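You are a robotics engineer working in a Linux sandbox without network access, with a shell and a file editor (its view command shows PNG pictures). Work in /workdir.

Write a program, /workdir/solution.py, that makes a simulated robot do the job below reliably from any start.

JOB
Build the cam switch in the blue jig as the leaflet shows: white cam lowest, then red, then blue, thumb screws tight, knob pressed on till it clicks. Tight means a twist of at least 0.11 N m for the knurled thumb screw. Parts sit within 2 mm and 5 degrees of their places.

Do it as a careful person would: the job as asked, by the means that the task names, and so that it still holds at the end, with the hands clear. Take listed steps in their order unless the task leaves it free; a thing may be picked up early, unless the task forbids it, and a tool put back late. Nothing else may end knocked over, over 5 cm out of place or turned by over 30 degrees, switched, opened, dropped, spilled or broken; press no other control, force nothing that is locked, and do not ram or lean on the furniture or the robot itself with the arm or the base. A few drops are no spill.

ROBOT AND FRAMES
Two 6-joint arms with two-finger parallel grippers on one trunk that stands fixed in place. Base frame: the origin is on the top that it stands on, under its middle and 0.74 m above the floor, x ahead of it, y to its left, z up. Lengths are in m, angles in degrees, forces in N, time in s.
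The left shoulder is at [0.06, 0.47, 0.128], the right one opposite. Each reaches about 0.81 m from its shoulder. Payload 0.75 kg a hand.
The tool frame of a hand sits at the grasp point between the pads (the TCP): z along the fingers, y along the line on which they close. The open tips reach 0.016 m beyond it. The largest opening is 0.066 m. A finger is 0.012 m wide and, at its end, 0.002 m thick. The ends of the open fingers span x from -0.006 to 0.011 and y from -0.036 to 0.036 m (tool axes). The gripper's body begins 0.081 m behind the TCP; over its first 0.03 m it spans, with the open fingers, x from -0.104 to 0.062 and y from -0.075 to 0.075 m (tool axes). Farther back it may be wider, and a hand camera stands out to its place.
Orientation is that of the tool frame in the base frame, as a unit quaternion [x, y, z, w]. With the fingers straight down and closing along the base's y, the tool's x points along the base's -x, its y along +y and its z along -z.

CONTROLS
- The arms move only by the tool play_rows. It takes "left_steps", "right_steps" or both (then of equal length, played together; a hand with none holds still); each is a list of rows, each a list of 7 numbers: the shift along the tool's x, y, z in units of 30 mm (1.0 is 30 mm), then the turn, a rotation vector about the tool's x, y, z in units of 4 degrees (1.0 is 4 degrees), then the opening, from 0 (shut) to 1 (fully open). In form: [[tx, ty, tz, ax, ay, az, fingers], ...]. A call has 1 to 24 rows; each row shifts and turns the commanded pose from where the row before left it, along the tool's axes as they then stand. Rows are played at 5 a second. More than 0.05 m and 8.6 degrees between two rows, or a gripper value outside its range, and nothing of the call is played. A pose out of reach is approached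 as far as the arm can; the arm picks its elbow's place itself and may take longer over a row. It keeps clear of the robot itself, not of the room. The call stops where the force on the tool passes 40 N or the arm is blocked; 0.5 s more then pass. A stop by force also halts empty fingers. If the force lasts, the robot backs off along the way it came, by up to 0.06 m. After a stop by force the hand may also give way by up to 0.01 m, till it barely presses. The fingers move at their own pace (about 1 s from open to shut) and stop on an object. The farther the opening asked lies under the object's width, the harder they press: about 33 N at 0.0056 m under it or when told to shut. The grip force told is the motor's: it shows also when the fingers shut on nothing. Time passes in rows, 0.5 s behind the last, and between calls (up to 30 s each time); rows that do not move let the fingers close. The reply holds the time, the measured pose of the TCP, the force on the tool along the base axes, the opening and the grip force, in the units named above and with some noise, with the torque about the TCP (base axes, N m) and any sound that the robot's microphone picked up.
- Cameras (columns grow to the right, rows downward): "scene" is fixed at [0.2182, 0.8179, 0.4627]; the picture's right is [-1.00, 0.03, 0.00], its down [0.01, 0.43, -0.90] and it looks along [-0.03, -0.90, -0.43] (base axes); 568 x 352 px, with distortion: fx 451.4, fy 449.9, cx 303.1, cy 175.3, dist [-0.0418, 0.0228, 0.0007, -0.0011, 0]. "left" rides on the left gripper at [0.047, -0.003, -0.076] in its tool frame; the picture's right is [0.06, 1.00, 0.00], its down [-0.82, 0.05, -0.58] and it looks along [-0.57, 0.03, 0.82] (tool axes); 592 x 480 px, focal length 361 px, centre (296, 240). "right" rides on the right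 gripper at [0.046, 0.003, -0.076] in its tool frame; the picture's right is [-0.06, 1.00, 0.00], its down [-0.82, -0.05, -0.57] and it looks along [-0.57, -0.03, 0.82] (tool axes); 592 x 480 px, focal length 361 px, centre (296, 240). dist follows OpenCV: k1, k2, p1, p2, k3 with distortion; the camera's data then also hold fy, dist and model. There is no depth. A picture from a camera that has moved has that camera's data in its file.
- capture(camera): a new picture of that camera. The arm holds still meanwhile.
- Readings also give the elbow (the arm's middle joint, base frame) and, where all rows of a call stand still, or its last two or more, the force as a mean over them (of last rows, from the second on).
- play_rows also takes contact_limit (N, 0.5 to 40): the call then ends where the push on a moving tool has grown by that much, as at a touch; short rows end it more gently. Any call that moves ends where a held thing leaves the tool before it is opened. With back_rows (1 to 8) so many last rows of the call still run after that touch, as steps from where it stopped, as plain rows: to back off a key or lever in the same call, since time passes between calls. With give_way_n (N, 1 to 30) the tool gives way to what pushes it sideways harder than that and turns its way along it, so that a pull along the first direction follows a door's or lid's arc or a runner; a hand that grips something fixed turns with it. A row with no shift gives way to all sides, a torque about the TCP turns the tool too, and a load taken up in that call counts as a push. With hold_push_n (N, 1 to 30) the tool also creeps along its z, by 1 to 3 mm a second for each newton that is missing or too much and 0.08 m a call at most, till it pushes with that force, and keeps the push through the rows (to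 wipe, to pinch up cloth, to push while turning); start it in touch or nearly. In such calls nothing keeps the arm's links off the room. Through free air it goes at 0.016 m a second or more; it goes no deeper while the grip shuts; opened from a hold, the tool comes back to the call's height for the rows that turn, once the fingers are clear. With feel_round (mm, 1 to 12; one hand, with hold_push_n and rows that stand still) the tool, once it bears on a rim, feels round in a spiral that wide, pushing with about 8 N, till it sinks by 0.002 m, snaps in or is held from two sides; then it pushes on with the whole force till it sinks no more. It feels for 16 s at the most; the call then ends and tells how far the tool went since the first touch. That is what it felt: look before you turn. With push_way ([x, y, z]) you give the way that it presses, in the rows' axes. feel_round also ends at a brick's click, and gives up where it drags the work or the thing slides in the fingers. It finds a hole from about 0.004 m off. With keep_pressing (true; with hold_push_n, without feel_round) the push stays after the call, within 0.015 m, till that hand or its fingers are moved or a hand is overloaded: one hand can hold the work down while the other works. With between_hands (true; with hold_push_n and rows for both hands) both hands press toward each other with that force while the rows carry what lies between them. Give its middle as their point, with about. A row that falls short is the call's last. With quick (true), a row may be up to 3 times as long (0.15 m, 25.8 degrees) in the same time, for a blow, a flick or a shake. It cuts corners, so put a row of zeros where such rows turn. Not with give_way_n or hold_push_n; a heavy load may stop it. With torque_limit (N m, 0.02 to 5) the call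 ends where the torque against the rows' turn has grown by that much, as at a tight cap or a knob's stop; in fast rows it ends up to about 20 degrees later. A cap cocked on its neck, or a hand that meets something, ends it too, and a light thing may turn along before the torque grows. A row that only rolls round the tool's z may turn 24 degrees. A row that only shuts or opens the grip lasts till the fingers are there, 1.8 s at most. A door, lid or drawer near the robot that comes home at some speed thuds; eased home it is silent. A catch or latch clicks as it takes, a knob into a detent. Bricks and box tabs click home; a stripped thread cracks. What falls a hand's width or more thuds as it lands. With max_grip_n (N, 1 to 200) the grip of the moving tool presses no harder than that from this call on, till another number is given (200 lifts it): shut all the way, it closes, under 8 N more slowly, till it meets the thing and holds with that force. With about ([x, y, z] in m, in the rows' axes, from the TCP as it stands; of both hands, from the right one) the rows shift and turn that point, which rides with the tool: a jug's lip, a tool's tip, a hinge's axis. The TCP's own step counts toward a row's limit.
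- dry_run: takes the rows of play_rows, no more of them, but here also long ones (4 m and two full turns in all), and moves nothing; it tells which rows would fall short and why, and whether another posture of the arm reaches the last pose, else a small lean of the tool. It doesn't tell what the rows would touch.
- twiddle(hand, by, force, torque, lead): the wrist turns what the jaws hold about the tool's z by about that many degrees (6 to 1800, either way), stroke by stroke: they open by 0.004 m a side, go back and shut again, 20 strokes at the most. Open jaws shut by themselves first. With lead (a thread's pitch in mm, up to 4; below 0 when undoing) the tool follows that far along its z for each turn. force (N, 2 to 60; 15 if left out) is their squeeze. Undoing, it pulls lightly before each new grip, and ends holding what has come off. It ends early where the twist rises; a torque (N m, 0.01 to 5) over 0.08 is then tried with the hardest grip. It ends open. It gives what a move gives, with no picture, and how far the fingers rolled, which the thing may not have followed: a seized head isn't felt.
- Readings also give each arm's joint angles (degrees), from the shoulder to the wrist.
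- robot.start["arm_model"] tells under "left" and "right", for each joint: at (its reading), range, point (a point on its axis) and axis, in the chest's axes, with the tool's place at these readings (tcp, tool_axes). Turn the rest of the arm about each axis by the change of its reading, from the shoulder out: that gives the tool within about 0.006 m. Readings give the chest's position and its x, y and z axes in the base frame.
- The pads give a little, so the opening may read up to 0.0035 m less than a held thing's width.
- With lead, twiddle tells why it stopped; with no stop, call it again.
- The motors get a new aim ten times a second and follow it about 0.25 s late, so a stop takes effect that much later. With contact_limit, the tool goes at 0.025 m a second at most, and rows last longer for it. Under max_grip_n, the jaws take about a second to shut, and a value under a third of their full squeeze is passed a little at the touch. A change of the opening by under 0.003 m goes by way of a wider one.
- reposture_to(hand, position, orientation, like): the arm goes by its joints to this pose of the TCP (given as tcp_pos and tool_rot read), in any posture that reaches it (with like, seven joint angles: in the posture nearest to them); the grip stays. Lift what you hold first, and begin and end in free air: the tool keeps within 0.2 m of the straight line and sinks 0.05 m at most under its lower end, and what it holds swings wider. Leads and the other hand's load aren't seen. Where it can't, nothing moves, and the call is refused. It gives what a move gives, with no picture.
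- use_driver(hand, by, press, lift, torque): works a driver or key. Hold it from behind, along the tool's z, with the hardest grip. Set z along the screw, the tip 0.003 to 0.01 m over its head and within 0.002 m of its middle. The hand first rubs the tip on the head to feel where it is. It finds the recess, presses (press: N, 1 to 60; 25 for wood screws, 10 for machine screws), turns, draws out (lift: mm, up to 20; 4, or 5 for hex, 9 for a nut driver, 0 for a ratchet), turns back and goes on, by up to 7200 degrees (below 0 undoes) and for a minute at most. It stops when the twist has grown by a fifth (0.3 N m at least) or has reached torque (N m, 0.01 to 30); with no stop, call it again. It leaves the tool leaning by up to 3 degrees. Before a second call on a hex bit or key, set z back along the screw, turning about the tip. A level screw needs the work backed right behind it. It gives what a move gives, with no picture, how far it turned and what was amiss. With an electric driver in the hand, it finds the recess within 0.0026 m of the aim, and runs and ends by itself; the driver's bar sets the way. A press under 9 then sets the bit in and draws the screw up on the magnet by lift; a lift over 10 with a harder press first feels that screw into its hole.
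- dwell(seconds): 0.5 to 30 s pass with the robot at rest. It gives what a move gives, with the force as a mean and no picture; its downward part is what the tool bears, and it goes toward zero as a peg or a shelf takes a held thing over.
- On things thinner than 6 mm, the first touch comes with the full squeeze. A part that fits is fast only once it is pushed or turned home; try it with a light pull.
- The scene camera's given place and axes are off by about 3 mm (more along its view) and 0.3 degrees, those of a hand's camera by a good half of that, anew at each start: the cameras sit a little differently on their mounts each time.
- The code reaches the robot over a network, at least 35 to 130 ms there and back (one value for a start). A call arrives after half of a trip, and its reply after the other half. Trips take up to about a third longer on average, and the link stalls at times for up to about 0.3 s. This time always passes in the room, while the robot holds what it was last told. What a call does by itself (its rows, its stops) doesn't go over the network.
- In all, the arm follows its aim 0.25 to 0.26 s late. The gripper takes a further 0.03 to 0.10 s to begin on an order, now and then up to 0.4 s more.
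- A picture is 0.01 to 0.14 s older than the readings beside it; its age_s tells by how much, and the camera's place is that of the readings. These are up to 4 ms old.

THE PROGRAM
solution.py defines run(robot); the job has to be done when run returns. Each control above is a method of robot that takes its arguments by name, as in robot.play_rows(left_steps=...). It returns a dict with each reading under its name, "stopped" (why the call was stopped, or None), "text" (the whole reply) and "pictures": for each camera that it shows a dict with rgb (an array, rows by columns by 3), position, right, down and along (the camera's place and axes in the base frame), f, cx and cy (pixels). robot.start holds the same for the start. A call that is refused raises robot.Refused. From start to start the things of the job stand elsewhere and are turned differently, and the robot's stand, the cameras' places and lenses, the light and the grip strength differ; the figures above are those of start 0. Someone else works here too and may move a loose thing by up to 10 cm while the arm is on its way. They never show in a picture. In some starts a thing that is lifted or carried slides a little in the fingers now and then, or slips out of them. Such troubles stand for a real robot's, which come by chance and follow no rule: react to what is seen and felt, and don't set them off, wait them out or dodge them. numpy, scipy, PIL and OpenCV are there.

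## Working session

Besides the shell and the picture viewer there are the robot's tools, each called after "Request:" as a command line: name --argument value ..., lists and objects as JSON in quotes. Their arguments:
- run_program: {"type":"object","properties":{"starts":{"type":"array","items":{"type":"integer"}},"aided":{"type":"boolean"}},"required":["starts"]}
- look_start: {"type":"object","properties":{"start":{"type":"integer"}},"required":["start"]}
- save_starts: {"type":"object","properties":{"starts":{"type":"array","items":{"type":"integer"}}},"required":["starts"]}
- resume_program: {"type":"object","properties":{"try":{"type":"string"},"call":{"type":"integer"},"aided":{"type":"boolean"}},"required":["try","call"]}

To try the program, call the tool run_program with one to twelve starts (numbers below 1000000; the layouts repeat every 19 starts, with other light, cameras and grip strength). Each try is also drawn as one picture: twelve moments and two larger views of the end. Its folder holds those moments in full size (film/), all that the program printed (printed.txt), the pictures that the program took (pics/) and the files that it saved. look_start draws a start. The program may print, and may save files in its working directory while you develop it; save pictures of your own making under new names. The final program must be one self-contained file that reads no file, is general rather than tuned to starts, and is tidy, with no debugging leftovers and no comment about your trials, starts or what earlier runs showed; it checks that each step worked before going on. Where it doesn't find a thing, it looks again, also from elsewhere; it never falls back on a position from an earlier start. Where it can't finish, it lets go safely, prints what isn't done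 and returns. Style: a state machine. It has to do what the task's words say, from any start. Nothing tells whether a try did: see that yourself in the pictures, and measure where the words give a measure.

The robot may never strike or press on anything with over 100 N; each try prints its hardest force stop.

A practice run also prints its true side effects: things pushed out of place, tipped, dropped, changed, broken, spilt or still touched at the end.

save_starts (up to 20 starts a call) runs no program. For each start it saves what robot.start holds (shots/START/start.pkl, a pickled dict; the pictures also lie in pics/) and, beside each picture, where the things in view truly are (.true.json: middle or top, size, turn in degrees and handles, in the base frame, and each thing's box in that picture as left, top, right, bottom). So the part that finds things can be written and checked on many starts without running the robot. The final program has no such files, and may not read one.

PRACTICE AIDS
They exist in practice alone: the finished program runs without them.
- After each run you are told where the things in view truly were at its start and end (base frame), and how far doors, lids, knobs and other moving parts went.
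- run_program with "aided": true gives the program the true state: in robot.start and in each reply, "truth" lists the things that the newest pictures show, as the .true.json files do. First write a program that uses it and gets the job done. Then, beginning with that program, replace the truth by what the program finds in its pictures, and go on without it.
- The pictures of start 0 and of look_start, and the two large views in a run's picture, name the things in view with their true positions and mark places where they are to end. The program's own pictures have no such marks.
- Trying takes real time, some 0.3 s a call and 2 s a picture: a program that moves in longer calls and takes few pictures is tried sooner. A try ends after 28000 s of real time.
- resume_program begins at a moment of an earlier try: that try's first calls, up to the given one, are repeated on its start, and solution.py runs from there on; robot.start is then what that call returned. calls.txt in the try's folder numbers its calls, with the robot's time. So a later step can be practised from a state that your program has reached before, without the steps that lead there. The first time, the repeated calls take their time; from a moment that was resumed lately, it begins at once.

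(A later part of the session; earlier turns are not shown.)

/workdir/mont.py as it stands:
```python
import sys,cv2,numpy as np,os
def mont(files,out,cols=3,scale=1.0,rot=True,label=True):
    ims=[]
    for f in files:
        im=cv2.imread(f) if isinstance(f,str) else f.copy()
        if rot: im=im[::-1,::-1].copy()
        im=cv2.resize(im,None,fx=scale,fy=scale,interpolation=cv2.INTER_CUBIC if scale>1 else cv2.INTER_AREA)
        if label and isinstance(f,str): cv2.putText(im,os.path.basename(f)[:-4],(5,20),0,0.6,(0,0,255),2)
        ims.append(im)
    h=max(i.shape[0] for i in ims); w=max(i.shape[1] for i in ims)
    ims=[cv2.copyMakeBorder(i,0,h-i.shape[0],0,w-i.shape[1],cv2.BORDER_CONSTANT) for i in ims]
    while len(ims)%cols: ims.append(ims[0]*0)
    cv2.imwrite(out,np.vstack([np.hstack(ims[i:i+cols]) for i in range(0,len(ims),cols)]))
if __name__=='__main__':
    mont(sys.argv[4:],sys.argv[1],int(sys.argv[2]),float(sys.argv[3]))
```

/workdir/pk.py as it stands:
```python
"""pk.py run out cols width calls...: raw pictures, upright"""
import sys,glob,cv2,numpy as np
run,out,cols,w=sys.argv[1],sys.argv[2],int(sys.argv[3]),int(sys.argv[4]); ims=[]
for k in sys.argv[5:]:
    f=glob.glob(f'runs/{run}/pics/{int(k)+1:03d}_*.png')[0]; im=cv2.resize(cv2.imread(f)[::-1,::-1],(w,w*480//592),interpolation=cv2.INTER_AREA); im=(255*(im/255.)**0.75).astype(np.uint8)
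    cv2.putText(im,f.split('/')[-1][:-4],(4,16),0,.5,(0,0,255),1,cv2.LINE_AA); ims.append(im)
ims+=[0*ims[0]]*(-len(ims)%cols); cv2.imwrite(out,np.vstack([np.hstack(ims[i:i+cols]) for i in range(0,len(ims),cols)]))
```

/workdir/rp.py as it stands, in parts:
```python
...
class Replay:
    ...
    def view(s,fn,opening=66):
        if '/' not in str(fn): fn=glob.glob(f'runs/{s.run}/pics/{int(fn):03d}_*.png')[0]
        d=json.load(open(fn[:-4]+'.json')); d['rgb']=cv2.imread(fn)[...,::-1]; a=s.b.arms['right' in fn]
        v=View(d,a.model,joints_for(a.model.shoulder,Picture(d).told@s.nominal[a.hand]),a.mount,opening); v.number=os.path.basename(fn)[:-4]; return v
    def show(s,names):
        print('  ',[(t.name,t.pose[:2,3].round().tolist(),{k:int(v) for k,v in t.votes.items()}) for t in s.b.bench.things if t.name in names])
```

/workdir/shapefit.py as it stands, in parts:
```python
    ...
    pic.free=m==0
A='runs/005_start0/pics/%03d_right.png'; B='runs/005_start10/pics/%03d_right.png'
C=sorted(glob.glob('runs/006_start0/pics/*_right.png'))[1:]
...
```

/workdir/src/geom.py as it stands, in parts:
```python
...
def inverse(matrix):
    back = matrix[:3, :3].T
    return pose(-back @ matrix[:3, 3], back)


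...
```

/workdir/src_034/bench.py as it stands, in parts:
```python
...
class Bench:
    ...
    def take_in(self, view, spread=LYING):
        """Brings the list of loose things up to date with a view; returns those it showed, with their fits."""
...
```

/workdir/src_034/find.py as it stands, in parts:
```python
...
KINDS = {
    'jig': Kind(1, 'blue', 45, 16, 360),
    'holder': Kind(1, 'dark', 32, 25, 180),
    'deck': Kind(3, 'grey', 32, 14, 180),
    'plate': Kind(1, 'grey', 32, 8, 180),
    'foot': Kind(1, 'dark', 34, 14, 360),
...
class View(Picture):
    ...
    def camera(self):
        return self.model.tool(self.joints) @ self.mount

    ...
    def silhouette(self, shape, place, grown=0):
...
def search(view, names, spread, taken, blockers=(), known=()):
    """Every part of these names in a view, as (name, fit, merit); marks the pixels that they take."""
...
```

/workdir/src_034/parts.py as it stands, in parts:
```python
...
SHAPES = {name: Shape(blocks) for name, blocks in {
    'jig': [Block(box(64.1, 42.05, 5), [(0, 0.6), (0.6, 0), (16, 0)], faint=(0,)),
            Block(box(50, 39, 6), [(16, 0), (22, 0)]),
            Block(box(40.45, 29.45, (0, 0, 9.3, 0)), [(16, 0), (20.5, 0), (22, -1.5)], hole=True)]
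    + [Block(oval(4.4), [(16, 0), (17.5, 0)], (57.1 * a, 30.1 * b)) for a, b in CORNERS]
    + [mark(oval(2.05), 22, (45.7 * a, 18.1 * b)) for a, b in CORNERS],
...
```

```bash
cd /workdir; sed -n 289,462p src/job.py
```

```text
            span = span_of(self.step.name, hold.taking)
            return max(3, span - 15 if self.step.name in LARGE else 0) < opening < span + 5
        return abs(opening + 1.2 - hold.width) < 2.5

    def height_in_seat(self, view, name, seat):
        """How high over its seat a view shows a part; infinite if it does not show it there."""
        members, covering = [(SHAPES[name], np.eye(4))], [(SHAPES[name], view.place(self.bench.jig @ seat))]
        stack = self.bench.find_stack(view, covering)
        if stack.score < 0.42:
            stack.place = view.place(self.bench.jig)
        base = (stack if self.bench.wanted('plate') else self.bench.find_top(view, stack, covering)).place
        guess, lean = base @ seat, 0.002 if name == 'screw' else 0.03
        if name == 'bridge':
            return 0.0 if shows_copper(view, guess) else np.inf
        blockers = [(shape, base @ place) for shape, place in self.bench.members() if np.any(place[:3, 3] != seat[:3, 3])]
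        fit = best_of(fit_edges(view, members, guess, np.array([0.5, 0.5, 5, lean, lean, 0.08]), blockers, (5, 3, 2),
                                guess @ pose((0, 0, by))) for by in (0, 3, 6, 10, 14))
        note_fit(view, 'placed', members, fit, blockers, gap(guess, fit.place))  #dev
        return gap(guess, fit.place)[2] - 0.3 if fit.score > (0.57 if self.hitches else 0.47) else np.inf

    def is_seated(self, name, seat, proud=0.0):
        """Whether a part shows in its seat, or at most so far proud of it, from here or from elsewhere."""
        views = chain([self.plan.arm.look()], (self.view_of((self.bench.jig @ seat)[:3, 3], turn) for turn in (45, -45)))
        return any(view is not None and -3 < self.height_in_seat(view, name, seat) < 3 + proud for view in views)

    # -- states: finding

    def survey(self):
        """Looks over the table with both hands' cameras."""
        for arm in self.arms:
            arm.regain_aim()
            arm.move(lookout(arm, *SURVEY[0]), 45)
        for arm, station in product(self.arms, SURVEY):
            arm.move(lookout(arm, *station), 45, 1)
            self.views.append(arm.look())
        self.bench.find_jig(self.views)
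        if self.bench.jig is None:
            return self.give_up
        for view in self.views:
            self.bench.ground.add(view, view.silhouette(SHAPES['jig'], view.place(self.bench.jig), 12))
        return self.calibrate

    def calibrate(self):
        """Each hand looks at the jig from close by; then the earlier pictures are read again."""
        rough = len(self.bench.calibration.sightings)
        for arm in self.arms:
            self.park(arm)
        for arm in self.arms:
            good = 0
            for back, height, turn in ((45, 150, 0), (60, 130, 35), (60, 130, -35), (80, 180, 0), (45, 150, 70), (45, 150, -70)):
                if good < 2 and self.visit(arm, self.bench.jig[:3, 3], back, height, turn * arm.side):
                    self.views.append(arm.look())
                    good += self.bench.find_empty_jig(self.views[-1])
            self.park(arm)
            if not good:
                return self.give_up
        del self.bench.calibration.sightings[:rough]
        self.bench.calibration.solve(4)
        self.bench.find_jig(self.views[:2 * len(SURVEY)])
        self.bench.ground = Ground()
        while self.views:
            self.bench.take_in(self.views.pop(0))
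        self.bench.add_screws()
        return self.choose

    def find_fallen(self, view):
        """Looks in a view for the part that is due, lying in any way, and makes sure of it from two more sides."""
        name, scene = self.step.name, self.bench.scene()
        supports = self.bench.supports(self.last_seen) if self.handled else []
        for spot in fallen_in(view, name, scene, supports, self.bench.ground)[:2]:
            views = [other for other in (self.view_of(spot[:3, 3], turn) for turn in (-30, 30)) if other is not None]
            for other in views:
                self.bench.take_in(other)
            if not self.bench.lacks(name):
                return
            place = agreed((views + [view])[:2], name, spot, self.bench.scene()) if views else None
            if place is not None:
                self.bench.note_fallen(name, place)
                return

    def seek(self):
        """Looks for the part that is due, round where it was last and then farther off; the second time, everywhere."""
        self.searches += 1
        name, bench, seen = self.step.name, self.bench, set()
        bench.things = [thing for thing in bench.things if not (thing.astray and thing.name == name)]
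        if not self.handled:
            self.last_seen = bench.vanished.pop(name, self.last_seen)
        on_stack = math.dist(self.last_seen[:2], bench.jig[:2, 3]) < 60
        near = np.r_[self.last_seen[:2], on_stack * max(place[2, 3] for _, place in bench.stack())]
        spots = sorted(SPOTS + [hole[:3, 3] for hole in bench.holes()[:name == 'screw']], key=lambda spot: math.dist(spot, near))
        for spot, turn in [(near, turn) for turn in (0, 55, -55)] + [(spot, 0) for spot in spots]:
            view = self.view_of(spot, turn)
            if view is None:
                continue
            seen.update(bench.take_in(view))
            if name == 'screw':
                bench.add_screws(view)
            if bench.lacks(name) and (self.handled or self.searches > 1):
                self.find_fallen(view)
            if self.searches == 1 and not bench.lacks(name):
                return self.choose
        bench.things = [thing for thing in bench.things if thing in seen or thing.name == 'holder' or not thing.on_table]
        return self.choose

    def choose(self):
        if len(self.bench.built) >= LIMIT: return dev_end(self)  #dev
        if len(self.bench.built) == len(STEPS):
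            return self.finish
        if self.bench.lacks(self.step.name) and not self.searches and not self.turnings:
            return self.seek
        self.attempts += 1
        if self.is_stuck():
            return self.give_up
        if self.turnings:
            return self.reach_head
        things = self.bench.named(self.step.name)
        plan = self.first_feasible(self.plans(things))
        if plan is None:
            self.last_seen = things[0].pose[:3, 3] if things else self.last_seen
            return self.seek if self.searches < 2 else self.give_up
        self.plan, self.last_seen, self.searches, self.hitches = plan, plan.thing.pose[:3, 3], 0, 0
        note_plan(self)  #dev
        return self.approach

    # -- states: taking

    def approach(self):
        """Looks at the part from above, and goes on if it lies as planned."""
        arm, thing = self.plan.arm, self.plan.thing
        before, pick = thing.pose, thing.pose @ self.plan.hold.taking
        room = self.room_at(pick, thing, self.plan.opening)
        self.make_way(arm)
        for back, arm.grip in ((18, FULL_OPENING), (0, FULL_OPENING), (0, self.plan.opening))[thing.name not in LARGE:]:
            hover = hovering(pick) @ pose((back, 0, 0))
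            if self.room_at(hover, thing, arm.grip) > (8 if arm.grip == FULL_OPENING else -2) and self.travel(arm, hover):
                break
        else:
            self.failed.append(pick)
            return self.choose
        view = arm.look()
        shown = self.bench.take_in(view)
        fit = shown.get(thing) if thing.on_table else self.fit_apart(view, thing.pose, 2)
        if fit is None or fit.score < 0.4 or thing.name != self.step.name:
            thing.misses += 1
            self.failed.append(pick)
            return self.choose
        place = view.camera() @ fit.place
        if self.handled and thing.on_table and is_overturned(view, thing.name, fit.place):
            thing.pose, thing.astray = place @ OVERTURN, True
            return self.choose
        self.target = levelled(place, place[2, 3]) if thing.on_table else place
        if thing.on_table and abs(wrap(yaw_of(place) - yaw_of(before))) > np.pi / 2 and thing.name != 'foot':
            self.target = self.target @ HALF_TURN
        if thing.astray:
            thing.pose = place
        off = gap(before, self.target)
        hemmed = self.room_at(self.target @ self.plan.hold.taking, thing, self.plan.opening) < min(room - 2, 3)
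        moved = np.linalg.norm(off[:2]) > 12 or abs(off[5]) > 0.15 or thing.astray and np.linalg.norm(off[3:]) > 0.08
        return self.choose if (moved or hemmed) and not thing.in_holder else self.grasp

    def grasp(self):
        arm, hold, thing = self.plan.arm, self.plan.hold, self.plan.thing
        pick = self.target @ hold.taking
        clear = min(carry(self.target, SHAPES[thing.name].corners)[:, 2].max() + TIP - pick[2, 3], 14) + 4
        if self.room_at(pick, thing, arm.grip) < 8:
            arm.set_grip(self.plan.opening)
        arm.grip = self.plan.opening
        leeway = max(1.2, 0.17 * (self.plan.opening - hold.span))
        straight = max(0.0, clear - 4 - leeway / (arm.slant(pick) + 1e-6))
        up = (Z - pick[2, 1] * pick[:3, 1]) / (1 - pick[2, 1] ** 2)
        if not arm.poise(pose(up * straight) @ pick, np.eye(4), clear + 2 - straight):
            return self.let_go
        view = arm.look()
        if thing.astray:
```

```bash
cd /workdir; cat src/bench.py
```

```text
# ---------------------------------------------------------------- what is known of the workbench

Step = namedtuple('Step', 'name seat mouth')
STEPS = [Step('foot', (0, 0, 16), 6)]
for base, cam_name in ((34, 'white cam'), (52, 'red cam'), (70, 'blue cam')):
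    STEPS += [Step('deck', (0, 0, base), 10.3), Step('bridge', (21, 0, base + 3.2), 14.8),
              Step('bridge', (-21, 0, base + 3.2), 14.8), Step(cam_name, (0, 0, base + 3), 15)]
STEPS += [Step('housing', (0, 0, 88), 10.3), Step('star wheel', (0, 0, 91), 11), Step('plate', (0, 0, 102), 28.3),
          Step('screw', (21, 21, 25), 86), Step('screw', (-21, -21, 25), 86),
          Step('dial ring', (0, 0, 111), 19.3), Step('knob', (0, 0, 120.2), 10)]
HALF_TURN = upright((0, 0, 0), np.pi)
OVERTURN = pose(9 * Z, rotation_of(np.pi * unit(X + Y)))


class Thing:
    """A loose part: its pose, and how much the pictures speak for each name. One astray lies toppled or askew."""

    def __init__(self, name, place, astray=False):
        self.name, self.pose, self.astray, self.votes, self.misses = name, place, astray, {}, 0

    @property
    def in_holder(self):
        return self.name == 'screw' and not self.astray

    @property
    def on_table(self):
        return self.name != 'screw' and not self.astray

    def vote(self, name, place, weight):
        self.votes[name] = self.votes.get(name, 0) + weight
        self.name = max(self.votes, key=self.votes.get)
        if name == self.name:
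            self.pose, self.misses = place, 0

    def ousts(self, other, other_shown):
        """Two things cannot lie in one place: of one name the one seen last counts, else the one seen best."""
        room = sum(SHAPES[thing.name].high[:2].min() for thing in (self, other)) - 4
        if other is self or not (self.on_table and other.on_table) or math.dist(self.pose[:2, 3], other.pose[:2, 3]) > room:
            return False
        return not other_shown if other.name == self.name else self.votes[self.name] > other.votes[other.name]


def lone_edges(view, name, place, turn):
    """Of the edges that a part would not have there if it were turned so, how well each shows, from 0 to 1."""
    points, tangents, _ = visible_edges(view, [(SHAPES[name], np.eye(4))], place)
    apart = cKDTree(SHAPES[name].points).query(carry(turn, points))[0] > 1.2
    if not apart.any():
        return np.array([0.5])
    offsets, strengths = view.crossings(*edge_normals(view, place, points[apart], tangents[apart]), 3)
    return (np.minimum(1, strengths / 5) * np.exp(-0.5 * (offsets / 1.2) ** 2)).max(1)


def keyed(view, name, fit):
    """Turns a fit by half a turn if its cut corner shows at the other end."""
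    here, opposite = ((lone_edges(view, name, place, HALF_TURN) - 0.5).sum() for place in (fit.place, fit.place @ HALF_TURN))
    note('keyed', name, np.array([here, opposite]) / 100)  #dev
    if here >= opposite:
        return fit
    return fit_edges(view, [(SHAPES[name], np.eye(4))], fit.place @ HALF_TURN, LOOSE, (), (3, 2))


def is_overturned(view, name, place):
    """Whether a flat part, whose outline is the same from below, lacks the studs or marks of its top."""
    least = {'plate': 0.48, 'dial ring': 0.7}
    return name in least and lone_edges(view, name, place, OVERTURN).mean() < least[name]


class Bench:
    """The jig with what is built in it, and the loose parts round it."""

    def __init__(self, models):
        self.calibration, self.ground = Calibration(models), Ground()
        self.things, self.built, self.vanished = [], [], {}

    @property
    def jig(self):
        return self.calibration.jig

    def members(self):
        return [(SHAPES['jig'], np.eye(4))] + [(SHAPES[name], place) for name, place in self.built]

    def wanted(self, name):
        return sum(step.name == name for step in STEPS[len(self.built):])

    def named(self, name):
        """The likeliest things of a name, no more than are still loose."""
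        found = [thing for thing in self.things if thing.name == name and thing.misses < 2]
        return sorted(found, key=lambda thing: (not thing.astray, -thing.votes[name]))[:self.wanted(name) or 1]

    def lacks(self, name):
        return len(self.named(name)) < self.wanted(name)

    def expect(self, name, place, astray=False):
        """Notes a thing that should be at a place."""
        self.things.append(Thing(name, place, astray))
        self.things[-1].vote(name, place, 1)

    def note_fallen(self, name, place):
        """Notes a part that lies astray, and forgets whatever it had been taken for."""
        likely = [there for _, there in self.scene()]
        self.things = [thing for thing in self.things
                       if math.dist(thing.pose[:2, 3], place[:2, 3]) > 25 or any(thing.pose is there for there in likely)]
        self.expect(name, place, True)

    def stack(self):
        return [] if self.jig is None else [('jig', self.jig)] + [(name, self.jig @ place) for name, place in self.built]

    def scene(self, without=None):
        """The names and poses of all that is known, but for things that are one too many of their name."""
        names = [name for name in KINDS if name == 'holder' or self.wanted(name)]
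        return self.stack() + [(name, thing.pose) for name in names for thing in self.named(name) if thing is not without]

    def obstacles(self, without=None, near=None):
        placed = [(thing.name, thing.pose) for thing in self.things if thing is not without] + self.stack()
        return [obstacle for name, place in placed if near is None or math.dist(place[:2, 3], near[:2, 3]) < 220
                for obstacle in obstacles_of(name, place, without is not None and without.astray)]

    def supports(self, point):
        """The tops, each with its radius, of the things that a part falling near a point may have landed on."""
        stack = self.stack()
        layers = [entry for entry in stack if entry[0] in LARGE]
        loose = [entry for entry in self.scene()[len(stack):] if entry[0] != 'screw']
        return [(pose((*place[:2, 3], place[2, 3] + KINDS[name].height + 4)), SHAPES[name].high[0] + 5)
                for name, place in layers[:1] + layers[1:][-1:] + loose
                if math.dist(place[:2, 3], point[:2]) < SHAPES[name].high[0] + 65]

    def find_jig(self, views):
        """Finds the jig in any of these views, and lets those that agree with the best one teach the arms."""
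        found = [(merit, view, keyed(view, 'jig', fit)) for view in views
                 for _, fit, merit in search(view, ['jig'], LOOSE, np.zeros_like(view.free))]
        for _, view, fit in sorted(found, key=lambda entry: -entry[0]):
            off = np.zeros(6) if self.jig is None else gap(self.jig, view.camera() @ fit.place)
            if np.linalg.norm(off[:3]) < 50 and np.linalg.norm(off[3:]) < 0.25:
                self.calibration.learn(view, fit, True)
        self.calibration.solve(4)

    def find_empty_jig(self, view):
        """Looks for the jig where it should be, allowing for an arm that is not yet known well."""
        guesses = [view.place(self.jig @ upright((0, 0, 0), turn)) for turn in np.radians([0, 3, -3, 6, -6])]
        fit = best_fit(view, 'jig', guesses, 35, LOOSE)
        note_fit(view, 'stack', self.members(), fit, (), gap(guesses[0], fit.place))  #dev
        if fit.score < 0.72 or fit.count < 700:
            return False
        self.calibration.learn(view, fit, True)
        self.calibration.solve(4)
        return True

    def find_stack(self, view, blockers=()):
        """The fit of the jig and the parts in it; a good one also teaches the arm."""
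        members, guess, spread = self.members(), view.place(self.jig), np.array([3, 3, 2, 0.012, 0.012, 0.02])
        fit = fit_edges(view, members, guess, spread, blockers, (5, 3, 2))
        for radius in (5, 20):
            start = slide(view, members, guess, int(radius * view.focal / np.linalg.norm(guess[:3, 3])), blockers)[1]
            other = fit_edges(view, members, guess, spread * (1 if radius == 5 else 3), blockers, (6, 3, 2), start)
            fit = other if other.score > fit.score + 0.004 * radius and other.count > 10 * radius else fit
            if fit.score > 0.55:
                break
        note_fit(view, 'stack', members, fit, blockers, gap(guess, fit.place))  #dev
        if fit.score > 0.5 and fit.count > 120:
            self.calibration.learn(view, fit, True)
            self.calibration.solve(1)
        return fit

    def find_top(self, view, stack, blockers):
        """The jig's pose as the front plate has it: the layers under it have some play."""
        members = self.members()
        top = [(SHAPES[name], place) for name, place in self.built if name in ('star wheel', 'plate', 'dial ring')]
        blockers = list(blockers) + [(shape, stack.place @ place) for shape, place in members if shape is SHAPES['screw']]
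        fit = best_of(fit_edges(view, top, stack.place, np.array([1.5, 1.5, 0.3, 0.002, 0.002, 0.04]), blockers, (6, 3, 2),
                                stack.place @ upright((0, 0, 0), turn)) for turn in (0, 0.04, -0.04))
        note_fit(view, 'top', top, fit, blockers, gap(stack.place, fit.place))  #dev
        return fit if fit.score > 0.5 and fit.count > 60 else stack

    def take_in(self, view, spread=LYING):
        """Brings the list of loose things up to date with a view; returns those it showed, with their fits."""
        blockers = [(shape, view.place(self.jig @ place)) for shape, place in self.members()]
        blockers += [(SHAPES[thing.name], view.place(thing.pose)) for thing in self.things if not thing.on_table]
        taken = np.zeros_like(view.free)
        for shape, place in blockers:
            taken |= view.silhouette(shape, place, 3)
        known = [(thing.name, thing.pose) for thing in self.things if thing.on_table]
        found = search(view, [name for name in LARGE if name != 'jig'], spread, taken, blockers, known)
        for name, fit, _ in found:
            self.calibration.learn(view, fit)
        self.calibration.solve(1)
        blockers += [(SHAPES[name], fit.place) for name, fit, _ in found]
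        found += search(view, SMALL, LYING, taken, blockers, known)
        shown = {}
        for name, fit, merit in found:
            fit = keyed(view, name, fit) if name == 'foot' else fit
            note_fit(view, name, [(SHAPES[name], np.eye(4))], fit, blockers[:0], merit)  #dev
            place = view.camera() @ fit.place
            near = [thing for thing in self.things if thing.on_table and thing not in shown
                    and np.linalg.norm((thing.pose - place)[:2, 3]) < 16]
            if not near:
                self.things.append(Thing(name, place))
            thing = near[0] if near else self.things[-1]
            thing.vote(name, levelled(place), merit)
            if thing.name == name:
                shown[thing] = fit
        gone = [thing for thing in self.things if thing not in shown and self.is_gone(view, thing)]
        self.vanished.update((thing.name, thing.pose[:3, 3]) for thing in gone)
        self.things = [thing for thing in self.things if thing not in gone
                       and not any(other.ousts(thing, thing in shown) for other in self.things if other in shown or thing in shown)]
        for thing in self.things:
            if thing.in_holder:
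                thing.pose = min(self.holes(), key=lambda hole: math.dist(hole[:3, 3], thing.pose[:3, 3]), default=thing.pose)
        self.ground.add(view, taken)
        return shown

    @staticmethod
    def is_gone(view, thing):
        """Whether a view shows bare table where a thing was."""
        place = view.place(thing.pose)
        body = view.silhouette(SHAPES[thing.name], place, 3)
        if thing.in_holder or body.sum() < 150 or not view.shows(view.project(carry(place, SHAPES[thing.name].points))).all():
            return False
        return view.colours['table'][body].mean() > 0.93

    def holes(self):
        """Where the screws stand in the holder, which is bolted down."""
        return [holder.pose @ pose((24 * side, 0, 3)) for holder, side in product(self.named('holder'), SIDES)]

    def add_screws(self, view=None):
        """Notes a screw in each hole of the holder; given a view, only where that shows one."""
        for hole in self.holes():
            self.things = [thing for thing in self.things if not (thing.in_holder and thing.misses > 1)]
            known = any(thing.in_holder and math.dist(thing.pose[:3, 3], hole[:3, 3]) < 15 for thing in self.things)
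            if not known and (view is None or view.faces(hole @ pose(94 * Z)) and self.find_screw(view, hole).score > 0.6):
                self.expect('screw', hole)

    def find_screw(self, view, hole):
        """The fit of a screw that stands, perhaps leaning, in a hole of the holder."""
        holder = self.named('holder')[0]
        stand = best_fit(view, 'holder', [view.place(holder.pose)], 8, LYING)
        guess = (stand.place if stand.score > 0.5 else view.place(holder.pose)) @ inverse(holder.pose) @ hole
        fit = best_fit(view, 'screw head', [guess], 8, np.array([3, 3, 0.3, 1e-3, 1e-3, 1e-3]))
        note_fit(view, 'screw', [(SHAPES['screw head'], np.eye(4))], fit, (), gap(guess, fit.place))  #dev
        lean = np.cross(Z, gap(guess, fit.place)[:3]) / 73
        fit.place = fit.place @ pose((0, 0, 94), rotation_of(lean)) @ pose((0, 0, -94))
        return fit
```

```bash
cd /workdir; for s in 80 48 89; do ls runs/034_start$s/pics/*.png | xargs -n1 basename | sed 's/_left.png/L/;s/_right.png/R/' | sort -n | tr '\n' ' '; echo; done; sed -i 's/{int(k)+1:03d}/{int(k):03d}/' pk.py
```

```text
000L 000R 000_scene.png 007L 009L 012L 014L 016L 019R 021R 023R 026R 028R 040L 043L 054R 057R 069R 081L 084L 088L 092L 094L 100L 105L 115L 124R 129R 136R 140R 143R 146R 150R 153R 156R 160R 163R 166R 170R 173R 176R 183L 187L 196R 199R 202R 206R 209R 212R 215R 219R 222R 225R 228R 232R 235R 241L 245L 248L 251L 255L 258L 261L 265L 268L 276R 280R 283R 286R 289R 292R 295R 299R 302R 305R 308R 311R 314R 321L 324L 327L 331L 334L 337L 340L 343L 347L 355R 358R 362R 365R 368R 371R 374R 377R 380R 383R 387R 390R 393R 399L 402L 406L 409L 412L 415L 418L 421L 425L 433R 436R 439R 443R 446R 449R 452R 455R 458R 461R 464R 467R 470R 477L 480L 483L 486L 489L 493L 496L 499L 502L 510R 514R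 517R 520R 523R 526R 529R 532R 535R 538R 541R 544R 548R 554L 557L 560L 563L 566L 569L 573L 576L 579L 587R 591R 594R 598R 601R 604R 607R 610R 613R 616R 619R 622R 625R 631L 635L 638L 641L 644L 647L 650L 653L 656L 666R 670R 673R 676R 679R 682R 685R 688R 691R 695R 698R 701R 704R 710L 713L 716L 719L 722L 725L 729L 732L 735L 743R 746R 749R 752R 755R 758R 761R 764R 768R 771R 774R 777R 780R 786L 789L 792L 795L 798L 801L 805L 808L 811L 820R 823R 826R 829R 832R 835R 838R 841R 845R 848R 851R 854R 857R 863L 866L 869L 872L 875L 878L 881L 884L 888L 
000L 000R 000_scene.png 007L 009L 011L 014L 016L 018R 021R 023R 025R 028R 039L 042L 050R 053R 064L 067L 073L 076L 078L 084L 094L 100L 103L 107L 111L 113L 124L 127L 131L 135L 140L 143L 147L 150L 152L 162L 171L 181R 191L 194L 198L 202L 204L 206L 215L 224R 234L 236L 244L 247L 249L 256L 262L 269L 271L 279L 281L 288L 295L 300L 302L 304L 311L 336L 339L 343L 346L 348L 351L 358L 368L 373L 383L 388L 391L 396L 399L 401L 408L 419L 427R 432R 437R 441R 444R 447R 450R 453R 456R 459R 466L 469L 475R 479R 485L 491R 494R 501L 504L 510R 516L 520L 523L 526L 534R 537R 541R 544R 547R 550R 553R 556R 559R 562R 565R 568R 575L 581R 587L 590L 594L 597L 600L 603L 606L 609L 618R 621R 624R 627R 630R 633R 636R 639R 642R 645R 652L 655L 661R 667L 674R 677R 684L 687L 690L 693L 697L 700L 708R 712R 715R 718R 721R 724R 727R 731R 734R 737R 740R 743R 749L 755R 762L 765L 768L 771L 774L 777L 780L 783L 792R 795R 798R 801R 804R 807R 810R 813R 816R 819R 822R 825R 828R 834L 838L 841L 844L 847L 850L 853L 856L 859L 867R 871R 874R 877R 880R 883R 886R 889R 892R 895R 898R 901R 908L 915R 921L 924L 927L 930L 933L 936L 939L 942L 952R 955R 958R 961R 964R 967R 970R 973R 976R 979R 982R 985R 988R 994L 997L 1001L 1004L 1007L 1010L 1013L 1016L 1019L 1027R 1030R 1033R 1036R 1039R 1042R 1045R 1049R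 1052R 1055R 1058R 1061R 1064R 1070L 1073L 1076L 1079L 1082L 1085L 1088L 1091L 1095L 1103R 1106R 1109R 1112R 1115R 1118R 1121R 1124R 1127R 1130R 1133R 1136R 1139R 1145L 1148L 1151L 1155L 1158L 1161L 1164L 1167L 1170L 1178R 1181R 1184R 1187R 1190R 1193R 1196R 1199R 1202R 1205R 1212L 1215L 1221R 1227L 1233R 1236R 1243L 1246L 1249L 1252L 1255L 1259L 
000L 000R 000_scene.png 007L 009L 011L 014L 016L 018R 021R 023R 025R 028R 039L 042L 051R 054R 067L 070L 074L 078L 080L 082L 092L 101L 103L 108L 111L 114L 119L 130L 136L 138L 142L 146L 148L 150L 157L 160L 170L 176L 179L 183L 187L 189L 198L 205L 209L 215L 220L 222L 225L 236L 241L 243L 250L 253L 255L 257L 268L 277R 279R 284R 287R 289R 297R 306R 316L 319L 324L 328L 330L 338L 347R 349R 354R 357R 359R 367R 377R 421L 423L 429L 434L 436L 439L 449L 458R 463R 465R 486R 491R 493R 497R 500R 502R 510R 520R 524R 527R 530R 534R 537R 540R 543R 546R 550R 553R 556R 559R 562R 570L 573L 576L 579L 582L 586L 589L 592L 595L 601R 605R 608R 611R 614R 617R 620R 624R 627R 630R 633R 636R 639R 643R 650L 653L 656L 659L 662L 666L 669L 672L 675L 
```

```bash
cd /workdir; export OMP_NUM_THREADS=1; python pk.py 034_start80 v/a.png 4 400 84 88 92 94 100 105 115 124 129 136 140 143; sed -n 60,118p runs/034_start80/calls.txt | cut -c1-110
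```

```text
60 112.4 s dry_run
61 112.6 s dry_run
62 112.8 s dry_run
63 118.2 s play_rows
64 119.3 s play_rows
65 119.4 s capture
66 125.2 s play_rows
67 125.3 s capture
68 126.9 s play_rows
69 128.5 s play_rows
70 130.1 s play_rows
71 130.2 s capture
72 130.5 s dry_run
73 133.1 s play_rows
74 133.2 s capture
75 134.6 s play_rows
76 134.7 s capture
77 135.7 s play_rows
78 136.6 s play_rows
79 137.4 s play_rows
80 138.2 s play_rows
81 139.0 s play_rows
82 139.2 s capture
83 140.3 s play_rows
84 141.3 s play_rows
85 142.1 s play_rows
86 142.2 s capture
87 144.0 s play_rows
88 145.0 s play_rows
89 145.9 s play_rows
90 146.9 s play_rows
91 148.8 s play_rows
92 150.8 s play_rows
93 150.9 s dry_run
94 152.9 s play_rows
95 153.1 s capture
96 154.6 s play_rows
97 154.8 s dry_run
98 160.2 s play_rows
99 160.4 s dry_run
100 160.6 s dry_run
101 160.8 s dry_run
102 164.2 s play_rows
103 164.3 s capture
104 165.2 s dry_run
105 165.4 s dry_run
106 165.5 s dry_run
107 168.4 s play_rows
108 168.5 s capture
109 169.3 s dry_run
110 169.5 s dry_run
111 169.7 s dry_run
112 175.1 s play_rows
113 176.6 s play_rows
114 176.7 s capture
115 177.5 s dry_run
116 182.9 s play_rows
117 183.1 s capture
118 183.8 s dry_run
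```

View /workdir/v/a.png

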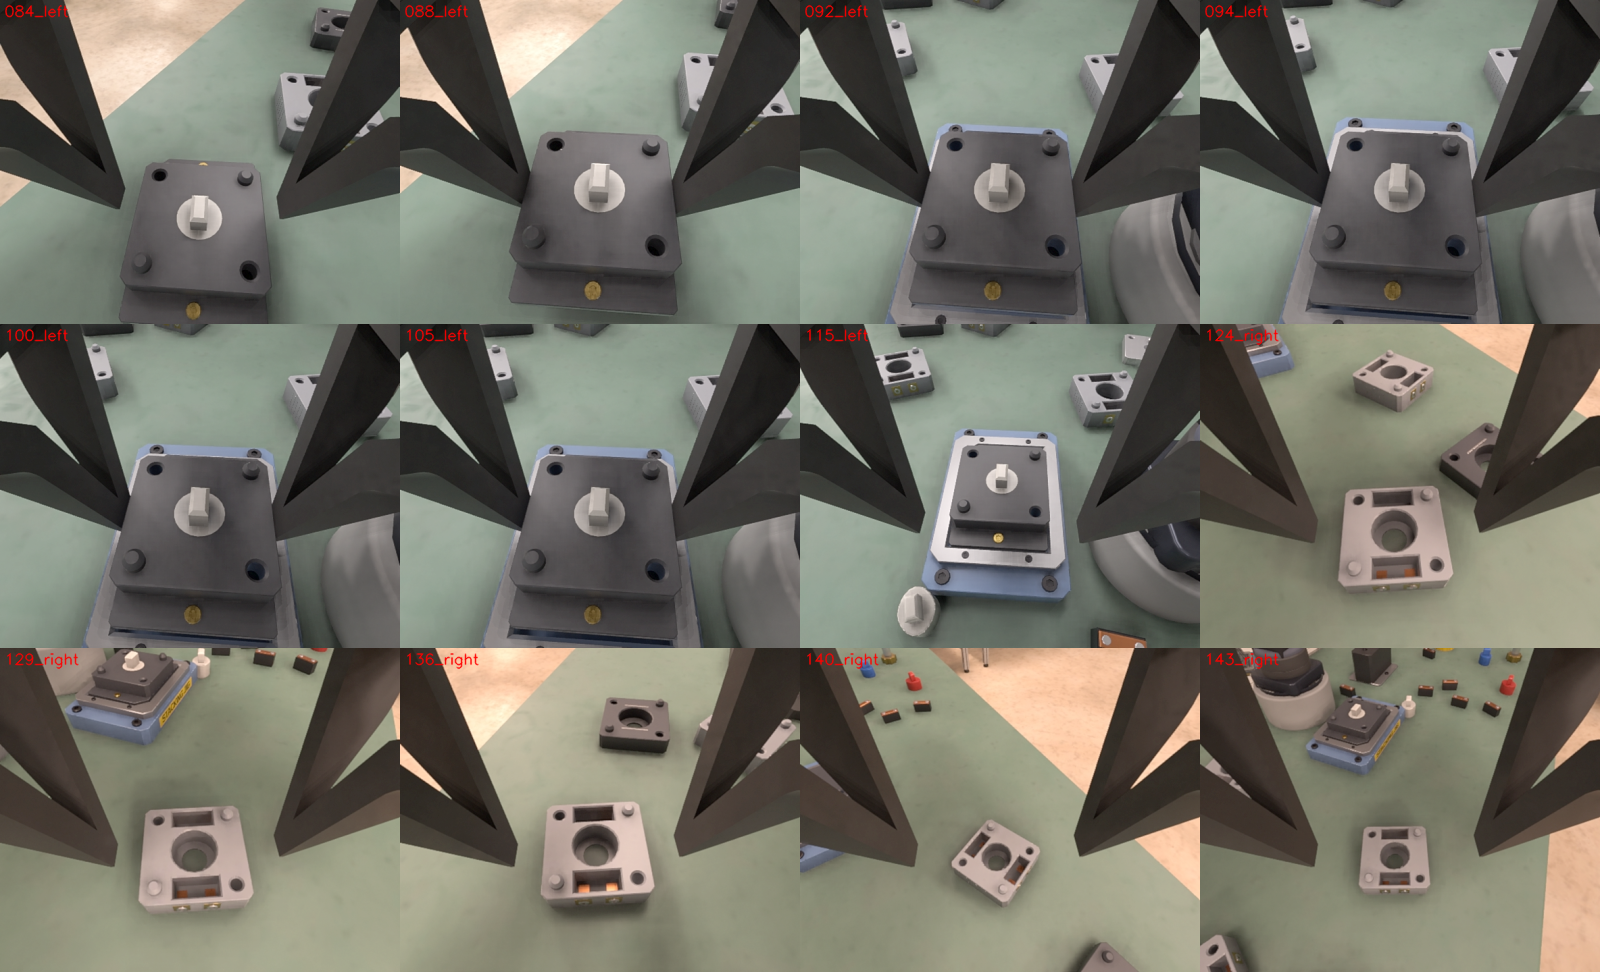

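```bash
cd /workdir; export OMP_NUM_THREADS=1; cat src/find.py
```

```text
# ---------------------------------------------------------------- finding things on the table

Kind = namedtuple('Kind', 'count colour radius height period')
KINDS = {
    'jig': Kind(1, 'blue', 45, 16, 360),
    'holder': Kind(1, 'dark', 32, 25, 180),
    'deck': Kind(3, 'grey', 32, 14, 180),
    'plate': Kind(1, 'grey', 32, 8, 180),
    'foot': Kind(1, 'dark', 34, 14, 360),
    'housing': Kind(1, 'dark', 32, 12, 180),
    'dial ring': Kind(1, 'yellow', 21, 7, 180),
    'knob': Kind(1, 'red', 17, 16, 180),
    'star wheel': Kind(1, 'brass', 14, 8, 180),
    'red cam': Kind(1, 'red', 13, 11, 180),
    'blue cam': Kind(1, 'blue', 13, 11, 180),
    'white cam': Kind(1, 'pale', 13, 11, 180),
    'bridge': Kind(6, 'coppered', 11, 9, 180),
    'screw': Kind(2, 'pale', 9, 9, 180),
}
LARGE = [name for name, kind in KINDS.items() if kind.radius > 30]
SMALL = [name for name in KINDS if name not in LARGE + ['screw']]
LOOSE = np.array([9, 9, 9, 0.06, 0.06, 0.1])
LYING = np.array([6, 6, 2, 0.012, 0.012, 0.15])


class View(Picture):
    """A hand camera's picture, with the arm's state when it was taken."""

    def __init__(self, data, model, joints, mount, opening):
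        super().__init__(data)
        self.model, self.joints, self.mount = model, joints, mount
        Fingers(opening).mask(self, inverse(mount))
        self.colours = self.sort_colours()

    def camera(self):
        return self.model.tool(self.joints) @ self.mount

    def place(self, in_world):
        return inverse(self.camera()) @ in_world

    def faces(self, in_world):
        """Whether a place is near enough and within the picture."""
        point = self.place(in_world)[:3, 3]
        return 20 < point[2] < 420 and bool(self.shows(self.project(point)))

    def sort_colours(self):
        """Masks of the parts' colours, measured against the table's green."""
        level = np.log(cv2.GaussianBlur(self.tone, (0, 0), 0.8) + 5)
        tint = np.dstack([level[..., 0] - level[..., 1], level[..., 2] - level[..., 1], level[..., 1]])
        green = self.free & (np.hypot(tint[..., 0] + 0.18, tint[..., 1] + 0.12) < 0.11)
        table = np.median(tint[green], 0) if green.sum() > 3000 else (-0.17, -0.12, 4.9)
        red, blue, light = np.moveaxis(tint - table, 2, 0)
        solid = np.hypot(red, blue) > 0.1
        neutral = solid & (np.hypot(red - 0.17, blue - 0.13) < 0.14)
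        colours = {'table': ~solid, 'red': (red > 0.6) & (blue > -0.15), 'blue': (blue > 0.27) & (red < 0.1),
                   'yellow': (blue < -0.5) & (red < 0.5), 'brass': (blue < -0.15) & (red < 0.45),
                   'grey': neutral & (light > -0.4), 'pale': neutral & (light > -0.9), 'dark': neutral & (light < 0.1),
                   'copper': (red > 0.3) & (blue < 0.05), 'glare': (light > 0.25) | ((light > 0.1) & (blue < 0))}
        colours['coppered'] = solid & ~colours['blue'] & (red < 0.95) & (colours['copper'] | (np.abs(light) > 0.3))
        colours['shiny'] = colours['copper'] | colours['glare']
        return colours

    def silhouette(self, shape, place, grown=0):
        covered = np.zeros(self.free.shape, np.uint8)
        points = carry(place, shape.points)
        if points[:, 2].min() > 5:
            hull = cv2.convexHull(np.round(self.project(points)).astype(np.int32))
            cv2.fillConvexPoly(covered, hull, 1)
            if grown:
                cv2.polylines(covered, [hull], True, 1, 2 * grown)
        return covered > 0


def seeds_of(view, kind, taken):
    """Places on the table where a patch of a part's colour and size stands out."""
    camera, cell = view.camera(), 2.0
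    corner = camera[:2, 3] + 110 * unit(camera[:2, 2]) - 300
    grid = np.stack(np.meshgrid(np.arange(300), np.arange(300)), -1) * cell + corner
    seen = carry(inverse(camera), np.dstack([grid, np.full((300, 300), kind.height)]))
    pixels = view.project(seen)
    valid = (view.shows(pixels) & (seen[..., 2] > 20)).astype(np.float32)
    patch = view.sample((view.colours[kind.colour] & ~taken).astype(np.float32), pixels) * valid
    inner, outer = (cv2.GaussianBlur(patch, (0, 0), k * kind.radius / cell) for k in (0.55, 1.1))
    table = view.sample(view.colours['table'].astype(np.float32), pixels) * valid
    green, shown = (cv2.GaussianBlur(layer, (0, 0), 1.4 * kind.radius / cell) for layer in (table, valid))
    contrast = (inner - outer) * (seen[..., 2] < 420) * (green > 0.4 * shown)
    peaks = (contrast > 0.1) & (contrast == cv2.dilate(contrast, np.ones((kind.radius,) * 2)))
    return grid[peaks][np.argsort(-contrast[peaks])]


def best_fit(view, name, guesses, radius, spread, blockers=()):
    """Fits a part from the most promising of some guessed poses."""
    members = [(SHAPES[name], np.eye(4))]
    depth = max(guesses[0][2, 3], 50)
    tries = sorted((slide(view, members, guess, int(radius * view.focal / depth) + 2, blockers) + (guess,)
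                    for guess in guesses), key=lambda tried: -tried[0])
    fit, guess = max(((fit_edges(view, members, guess, spread, blockers, (6, 3, 2), start), guess)
                      for _, start, guess in tries[:3]), key=lambda tried: tried[0].score)
    return polished(view, members, guess, spread, fit, blockers) if name in LARGE and 0.5 < fit.score < 0.8 else fit


def shows_copper(view, place):
    """Whether a bridge's copper top shows where this pose has it."""
    pixels = view.project(carry(place, list(product(np.linspace(-2.8, 2.8, 7), np.linspace(-5, 5, 9), [12.8]))))
    return view.sample(view.colours['shiny'].astype(np.float32), pixels).mean() > 0.7


def merit(view, name, fit, taken):
    """How surely a fit is that part: by its edges, its colour, the table round it and how much of it shows."""
    shape, kind = SHAPES[name], KINDS[name]
    facing = shape.facing(inverse(fit.place)[:3, 3])
    inside = view.silhouette(shape, fit.place) & view.free
    around = view.silhouette(shape, fit.place, 7) & ~view.silhouette(shape, fit.place, 2) & view.free & ~taken
    if fit.score < 0.6 or fit.count < 0.65 * shape.weights[facing].sum() or inside.sum() < 60 or around.sum() < 30:
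        return 0.0
    table = view.colours['table']
    if (view.colours[kind.colour] & ~taken)[inside].mean() < 0.3 or table[inside].mean() > 0.5 or table[around].mean() < 0.45:
        return 0.0
    if name == 'bridge' and (not shows_copper(view, fit.place) or fit.score < 0.72 and table[around].mean() < 0.58):
        return 0.0
    return (fit.score - 0.5) * fit.count


def search(view, names, spread, taken, blockers=(), known=()):
    """Every part of these names in a view, as (name, fit, merit); marks the pixels that they take."""
    found = []
    for name in names:
        kind = KINDS[name]
        turns = np.radians(np.arange(0, kind.period, 10 if kind.radius > 20 else 15))
        groups = [[view.place(upright((*seed, 0), turn)) for turn in turns]
                  for seed in seeds_of(view, kind, taken)[:kind.count + 5]]
        groups += [[view.place(place)] for other, place in known if other == name and view.faces(place)]
        for guesses in groups:
            fit = best_fit(view, name, guesses, 0.5 * kind.radius, spread, blockers)
            found.append((merit(view, name, fit, taken), name, fit))
    kept = []
    for score, name, fit in sorted(found, key=lambda entry: -entry[0]):
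        body = view.silhouette(SHAPES[name], fit.place)
        if score and taken[body].mean() < 0.4:
            taken |= body
            kept.append((name, fit, score))
    return kept


def tipped_screw(view, place, before, trust):
    """Tips a held screw toward or from the camera till its light threaded end, if in view, lies on the picture's."""
    if not view.shows(view.project(carry(place, -4.5 * Z))):
        return place
    front = unit(inverse(place)[:3, 3] * (1, 1, 0))
    side = np.cross(Z, front)
    across = np.array([(0, -4.2), (2, -1.1), (2.3, 0), (2, 1.1), (0, 4.2)]) @ (front, side)
    points = np.r_[np.linspace(34, 16, 7), np.linspace(12, 2, 5), -2.5, -4.5][:, None, None] * Z + across
    places = np.array([place @ pose(94 * Z, rotation_of(side * tip)) @ pose(-94 * Z) for tip in np.radians(np.arange(-7, 7.1, 0.125))])
    level = np.log(view.sample(view.tone, np.array([view.project(carry(tried, points)) for tried in places])) + 10)
    tone = np.concatenate([level.mean(-1, keepdims=True), 3 * (level - level.mean(-1, keepdims=True))], -1)
    shank, thread = tone[:, :7, 1:4].mean(2), tone[:, 7:12, 1:4].mean(2)
    usual = thread.mean(1, keepdims=True)

    def contrast(first, second, pool=np.mean):
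        return np.log(pool(np.linalg.norm(first - second, axis=-1), 1) + 0.08)

    scores = (contrast(thread[:, :2].mean(1, keepdims=True), shank[:, -1:])
              + contrast(thread[:, -2:].mean(1, keepdims=True), tone[:, 12:, 1:4].mean(1))
              + contrast(usual, tone[:, 9:12, ::4].reshape(len(places), -1, 4)) / 2
              - contrast(shank[:, 1:], shank[:, :-1], np.max) - contrast(thread, usual)
              - 4 * np.maximum(0, shank[:, -1, 0] - usual[:, 0, 0] - 0.1)
              - 3 * np.maximum(0, np.linalg.norm(usual[:, 0, 1:], axis=1) - 0.35))
    shifts = (places - before)[:, :3, 3] @ place[:3, :3] @ front
    return places[np.argmax(scores + trust * np.exp(-np.square(shifts / 0.8)))]
```

```bash
cd /workdir; export OMP_NUM_THREADS=1; cat > t80.py <<'E'
from rp import *
import sys
R=Replay('034_start80'); B=R.b.bench
for v in R.V: B.take_in(v)
R.show(['deck','plate','housing','foot'])
import an
G=search.__globals__; m0=G['merit']
def merit(view,name,fit,taken):
    r=m0(view,name,fit,taken)
    if name=='deck' and fit.score>.5:
        shape,kind=SHAPES[name],KINDS[name]
        facing = shape.facing(inverse(fit.place)[:3, 3])
        inside = view.silhouette(shape, fit.place) & view.free
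        around = view.silhouette(shape, fit.place, 7) & ~view.silhouette(shape, fit.place, 2) & view.free & ~taken
        t=view.colours['table']
        print('   ',name,(view.camera()@fit.place)[:3,3].round(),round(fit.score,2),round(fit.count/shape.weights[facing].sum(),2),'col',round((view.colours[kind.colour]&~taken)[inside].mean(),2),'tin',round(t[inside].mean(),2),'tar',round(t[around].mean(),2),round(r))
    return r
G['merit']=merit
for n in (124,129,136,140):
    v=R.view(n); print(n)
    level = np.log(cv2.GaussianBlur(v.tone, (0, 0), 0.8) + 5)
    tint = np.dstack([level[..., 0] - level[..., 1], level[..., 2] - level[..., 1], level[..., 1]])
    green = v.free & (np.hypot(tint[..., 0] + 0.18, tint[..., 1] + 0.12) < 0.11); print(green.sum(), np.median(tint[green],0), np.median(tint[v.free],0), tint[150:190,260:330].reshape(-1,3).mean(0))
    B.take_in(v); R.show(['deck'])
E
time python t80.py; python pk.py 034_start48 v/a.png 4 400 304 311 336 339 343 346 348 351 358 368 373 383 388 391 396 399 401 408 419 427
```

```text
   [('foot', [255.0, -62.0], {'plate': 47, 'foot': 453}), ('deck', [11.0, -139.0], {'deck': 143}), ('deck', [222.0, -171.0], {'deck': 477}), ('deck', [142.0, -315.0], {'deck': 370}), ('housing', [233.0, -302.0], {'housing': 382})]
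124
0 [nan nan nan] [ 0.  -0.2  4.8] [ 0.1 -0.1  4.2]
    deck [ 223. -173.   -0.] 0.75 1.0 col 0.0 tin 0.0 tar 0.0 0
    deck [ 142. -317.    1.] 0.76 1.0 col 0.0 tin 0.0 tar 0.0 0
   [('deck', [11.0, -139.0], {'deck': 143}), ('deck', [222.0, -171.0], {'deck': 477}), ('deck', [142.0, -315.0], {'deck': 370})]
129
0 [nan nan nan] [-0.  -0.2  4.8] [ 0.1 -0.1  4.4]
    deck [ 222. -173.    1.] 0.72 1.0 col 0.0 tin 0.0 tar 0.0 0
   [('deck', [11.0, -139.0], {'deck': 143}), ('deck', [222.0, -171.0], {'deck': 477}), ('deck', [142.0, -315.0], {'deck': 370})]
136
0 [nan nan nan] [ 0.  -0.2  4.9] [ 0.1 -0.1  4.5]
    deck [ 223. -172.    1.] 0.76 1.0 col 0.0 tin 0.0 tar 0.0 0
   [('deck', [11.0, -139.0], {'deck': 143}), ('deck', [222.0, -171.0], {'deck': 477}), ('deck', [142.0, -315.0], {'deck': 370})]
140
0 [nan nan nan] [-0.  -0.2  4.9] [ 0.2 -0.1  4.4]
    deck [ 222. -173.    1.] 0.74 1.0 col 0.0 tin 0.0 tar 0.0 0
   [('deck', [11.0, -139.0], {'deck': 143}), ('deck', [222.0, -171.0], {'deck': 477}), ('deck', [142.0, -315.0], {'deck': 370})]
numpy/_core/fromnumeric.py:3860: RuntimeWarning: Mean of empty slice.
  return _methods._mean(a, axis=axis, dtype=dtype,
numpy/_core/_methods.py:136: RuntimeWarning: invalid value encountered in divide
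  ret = um.true_divide(

real	0m37.918s
user	0m37.202s
sys	0m0.234s
```

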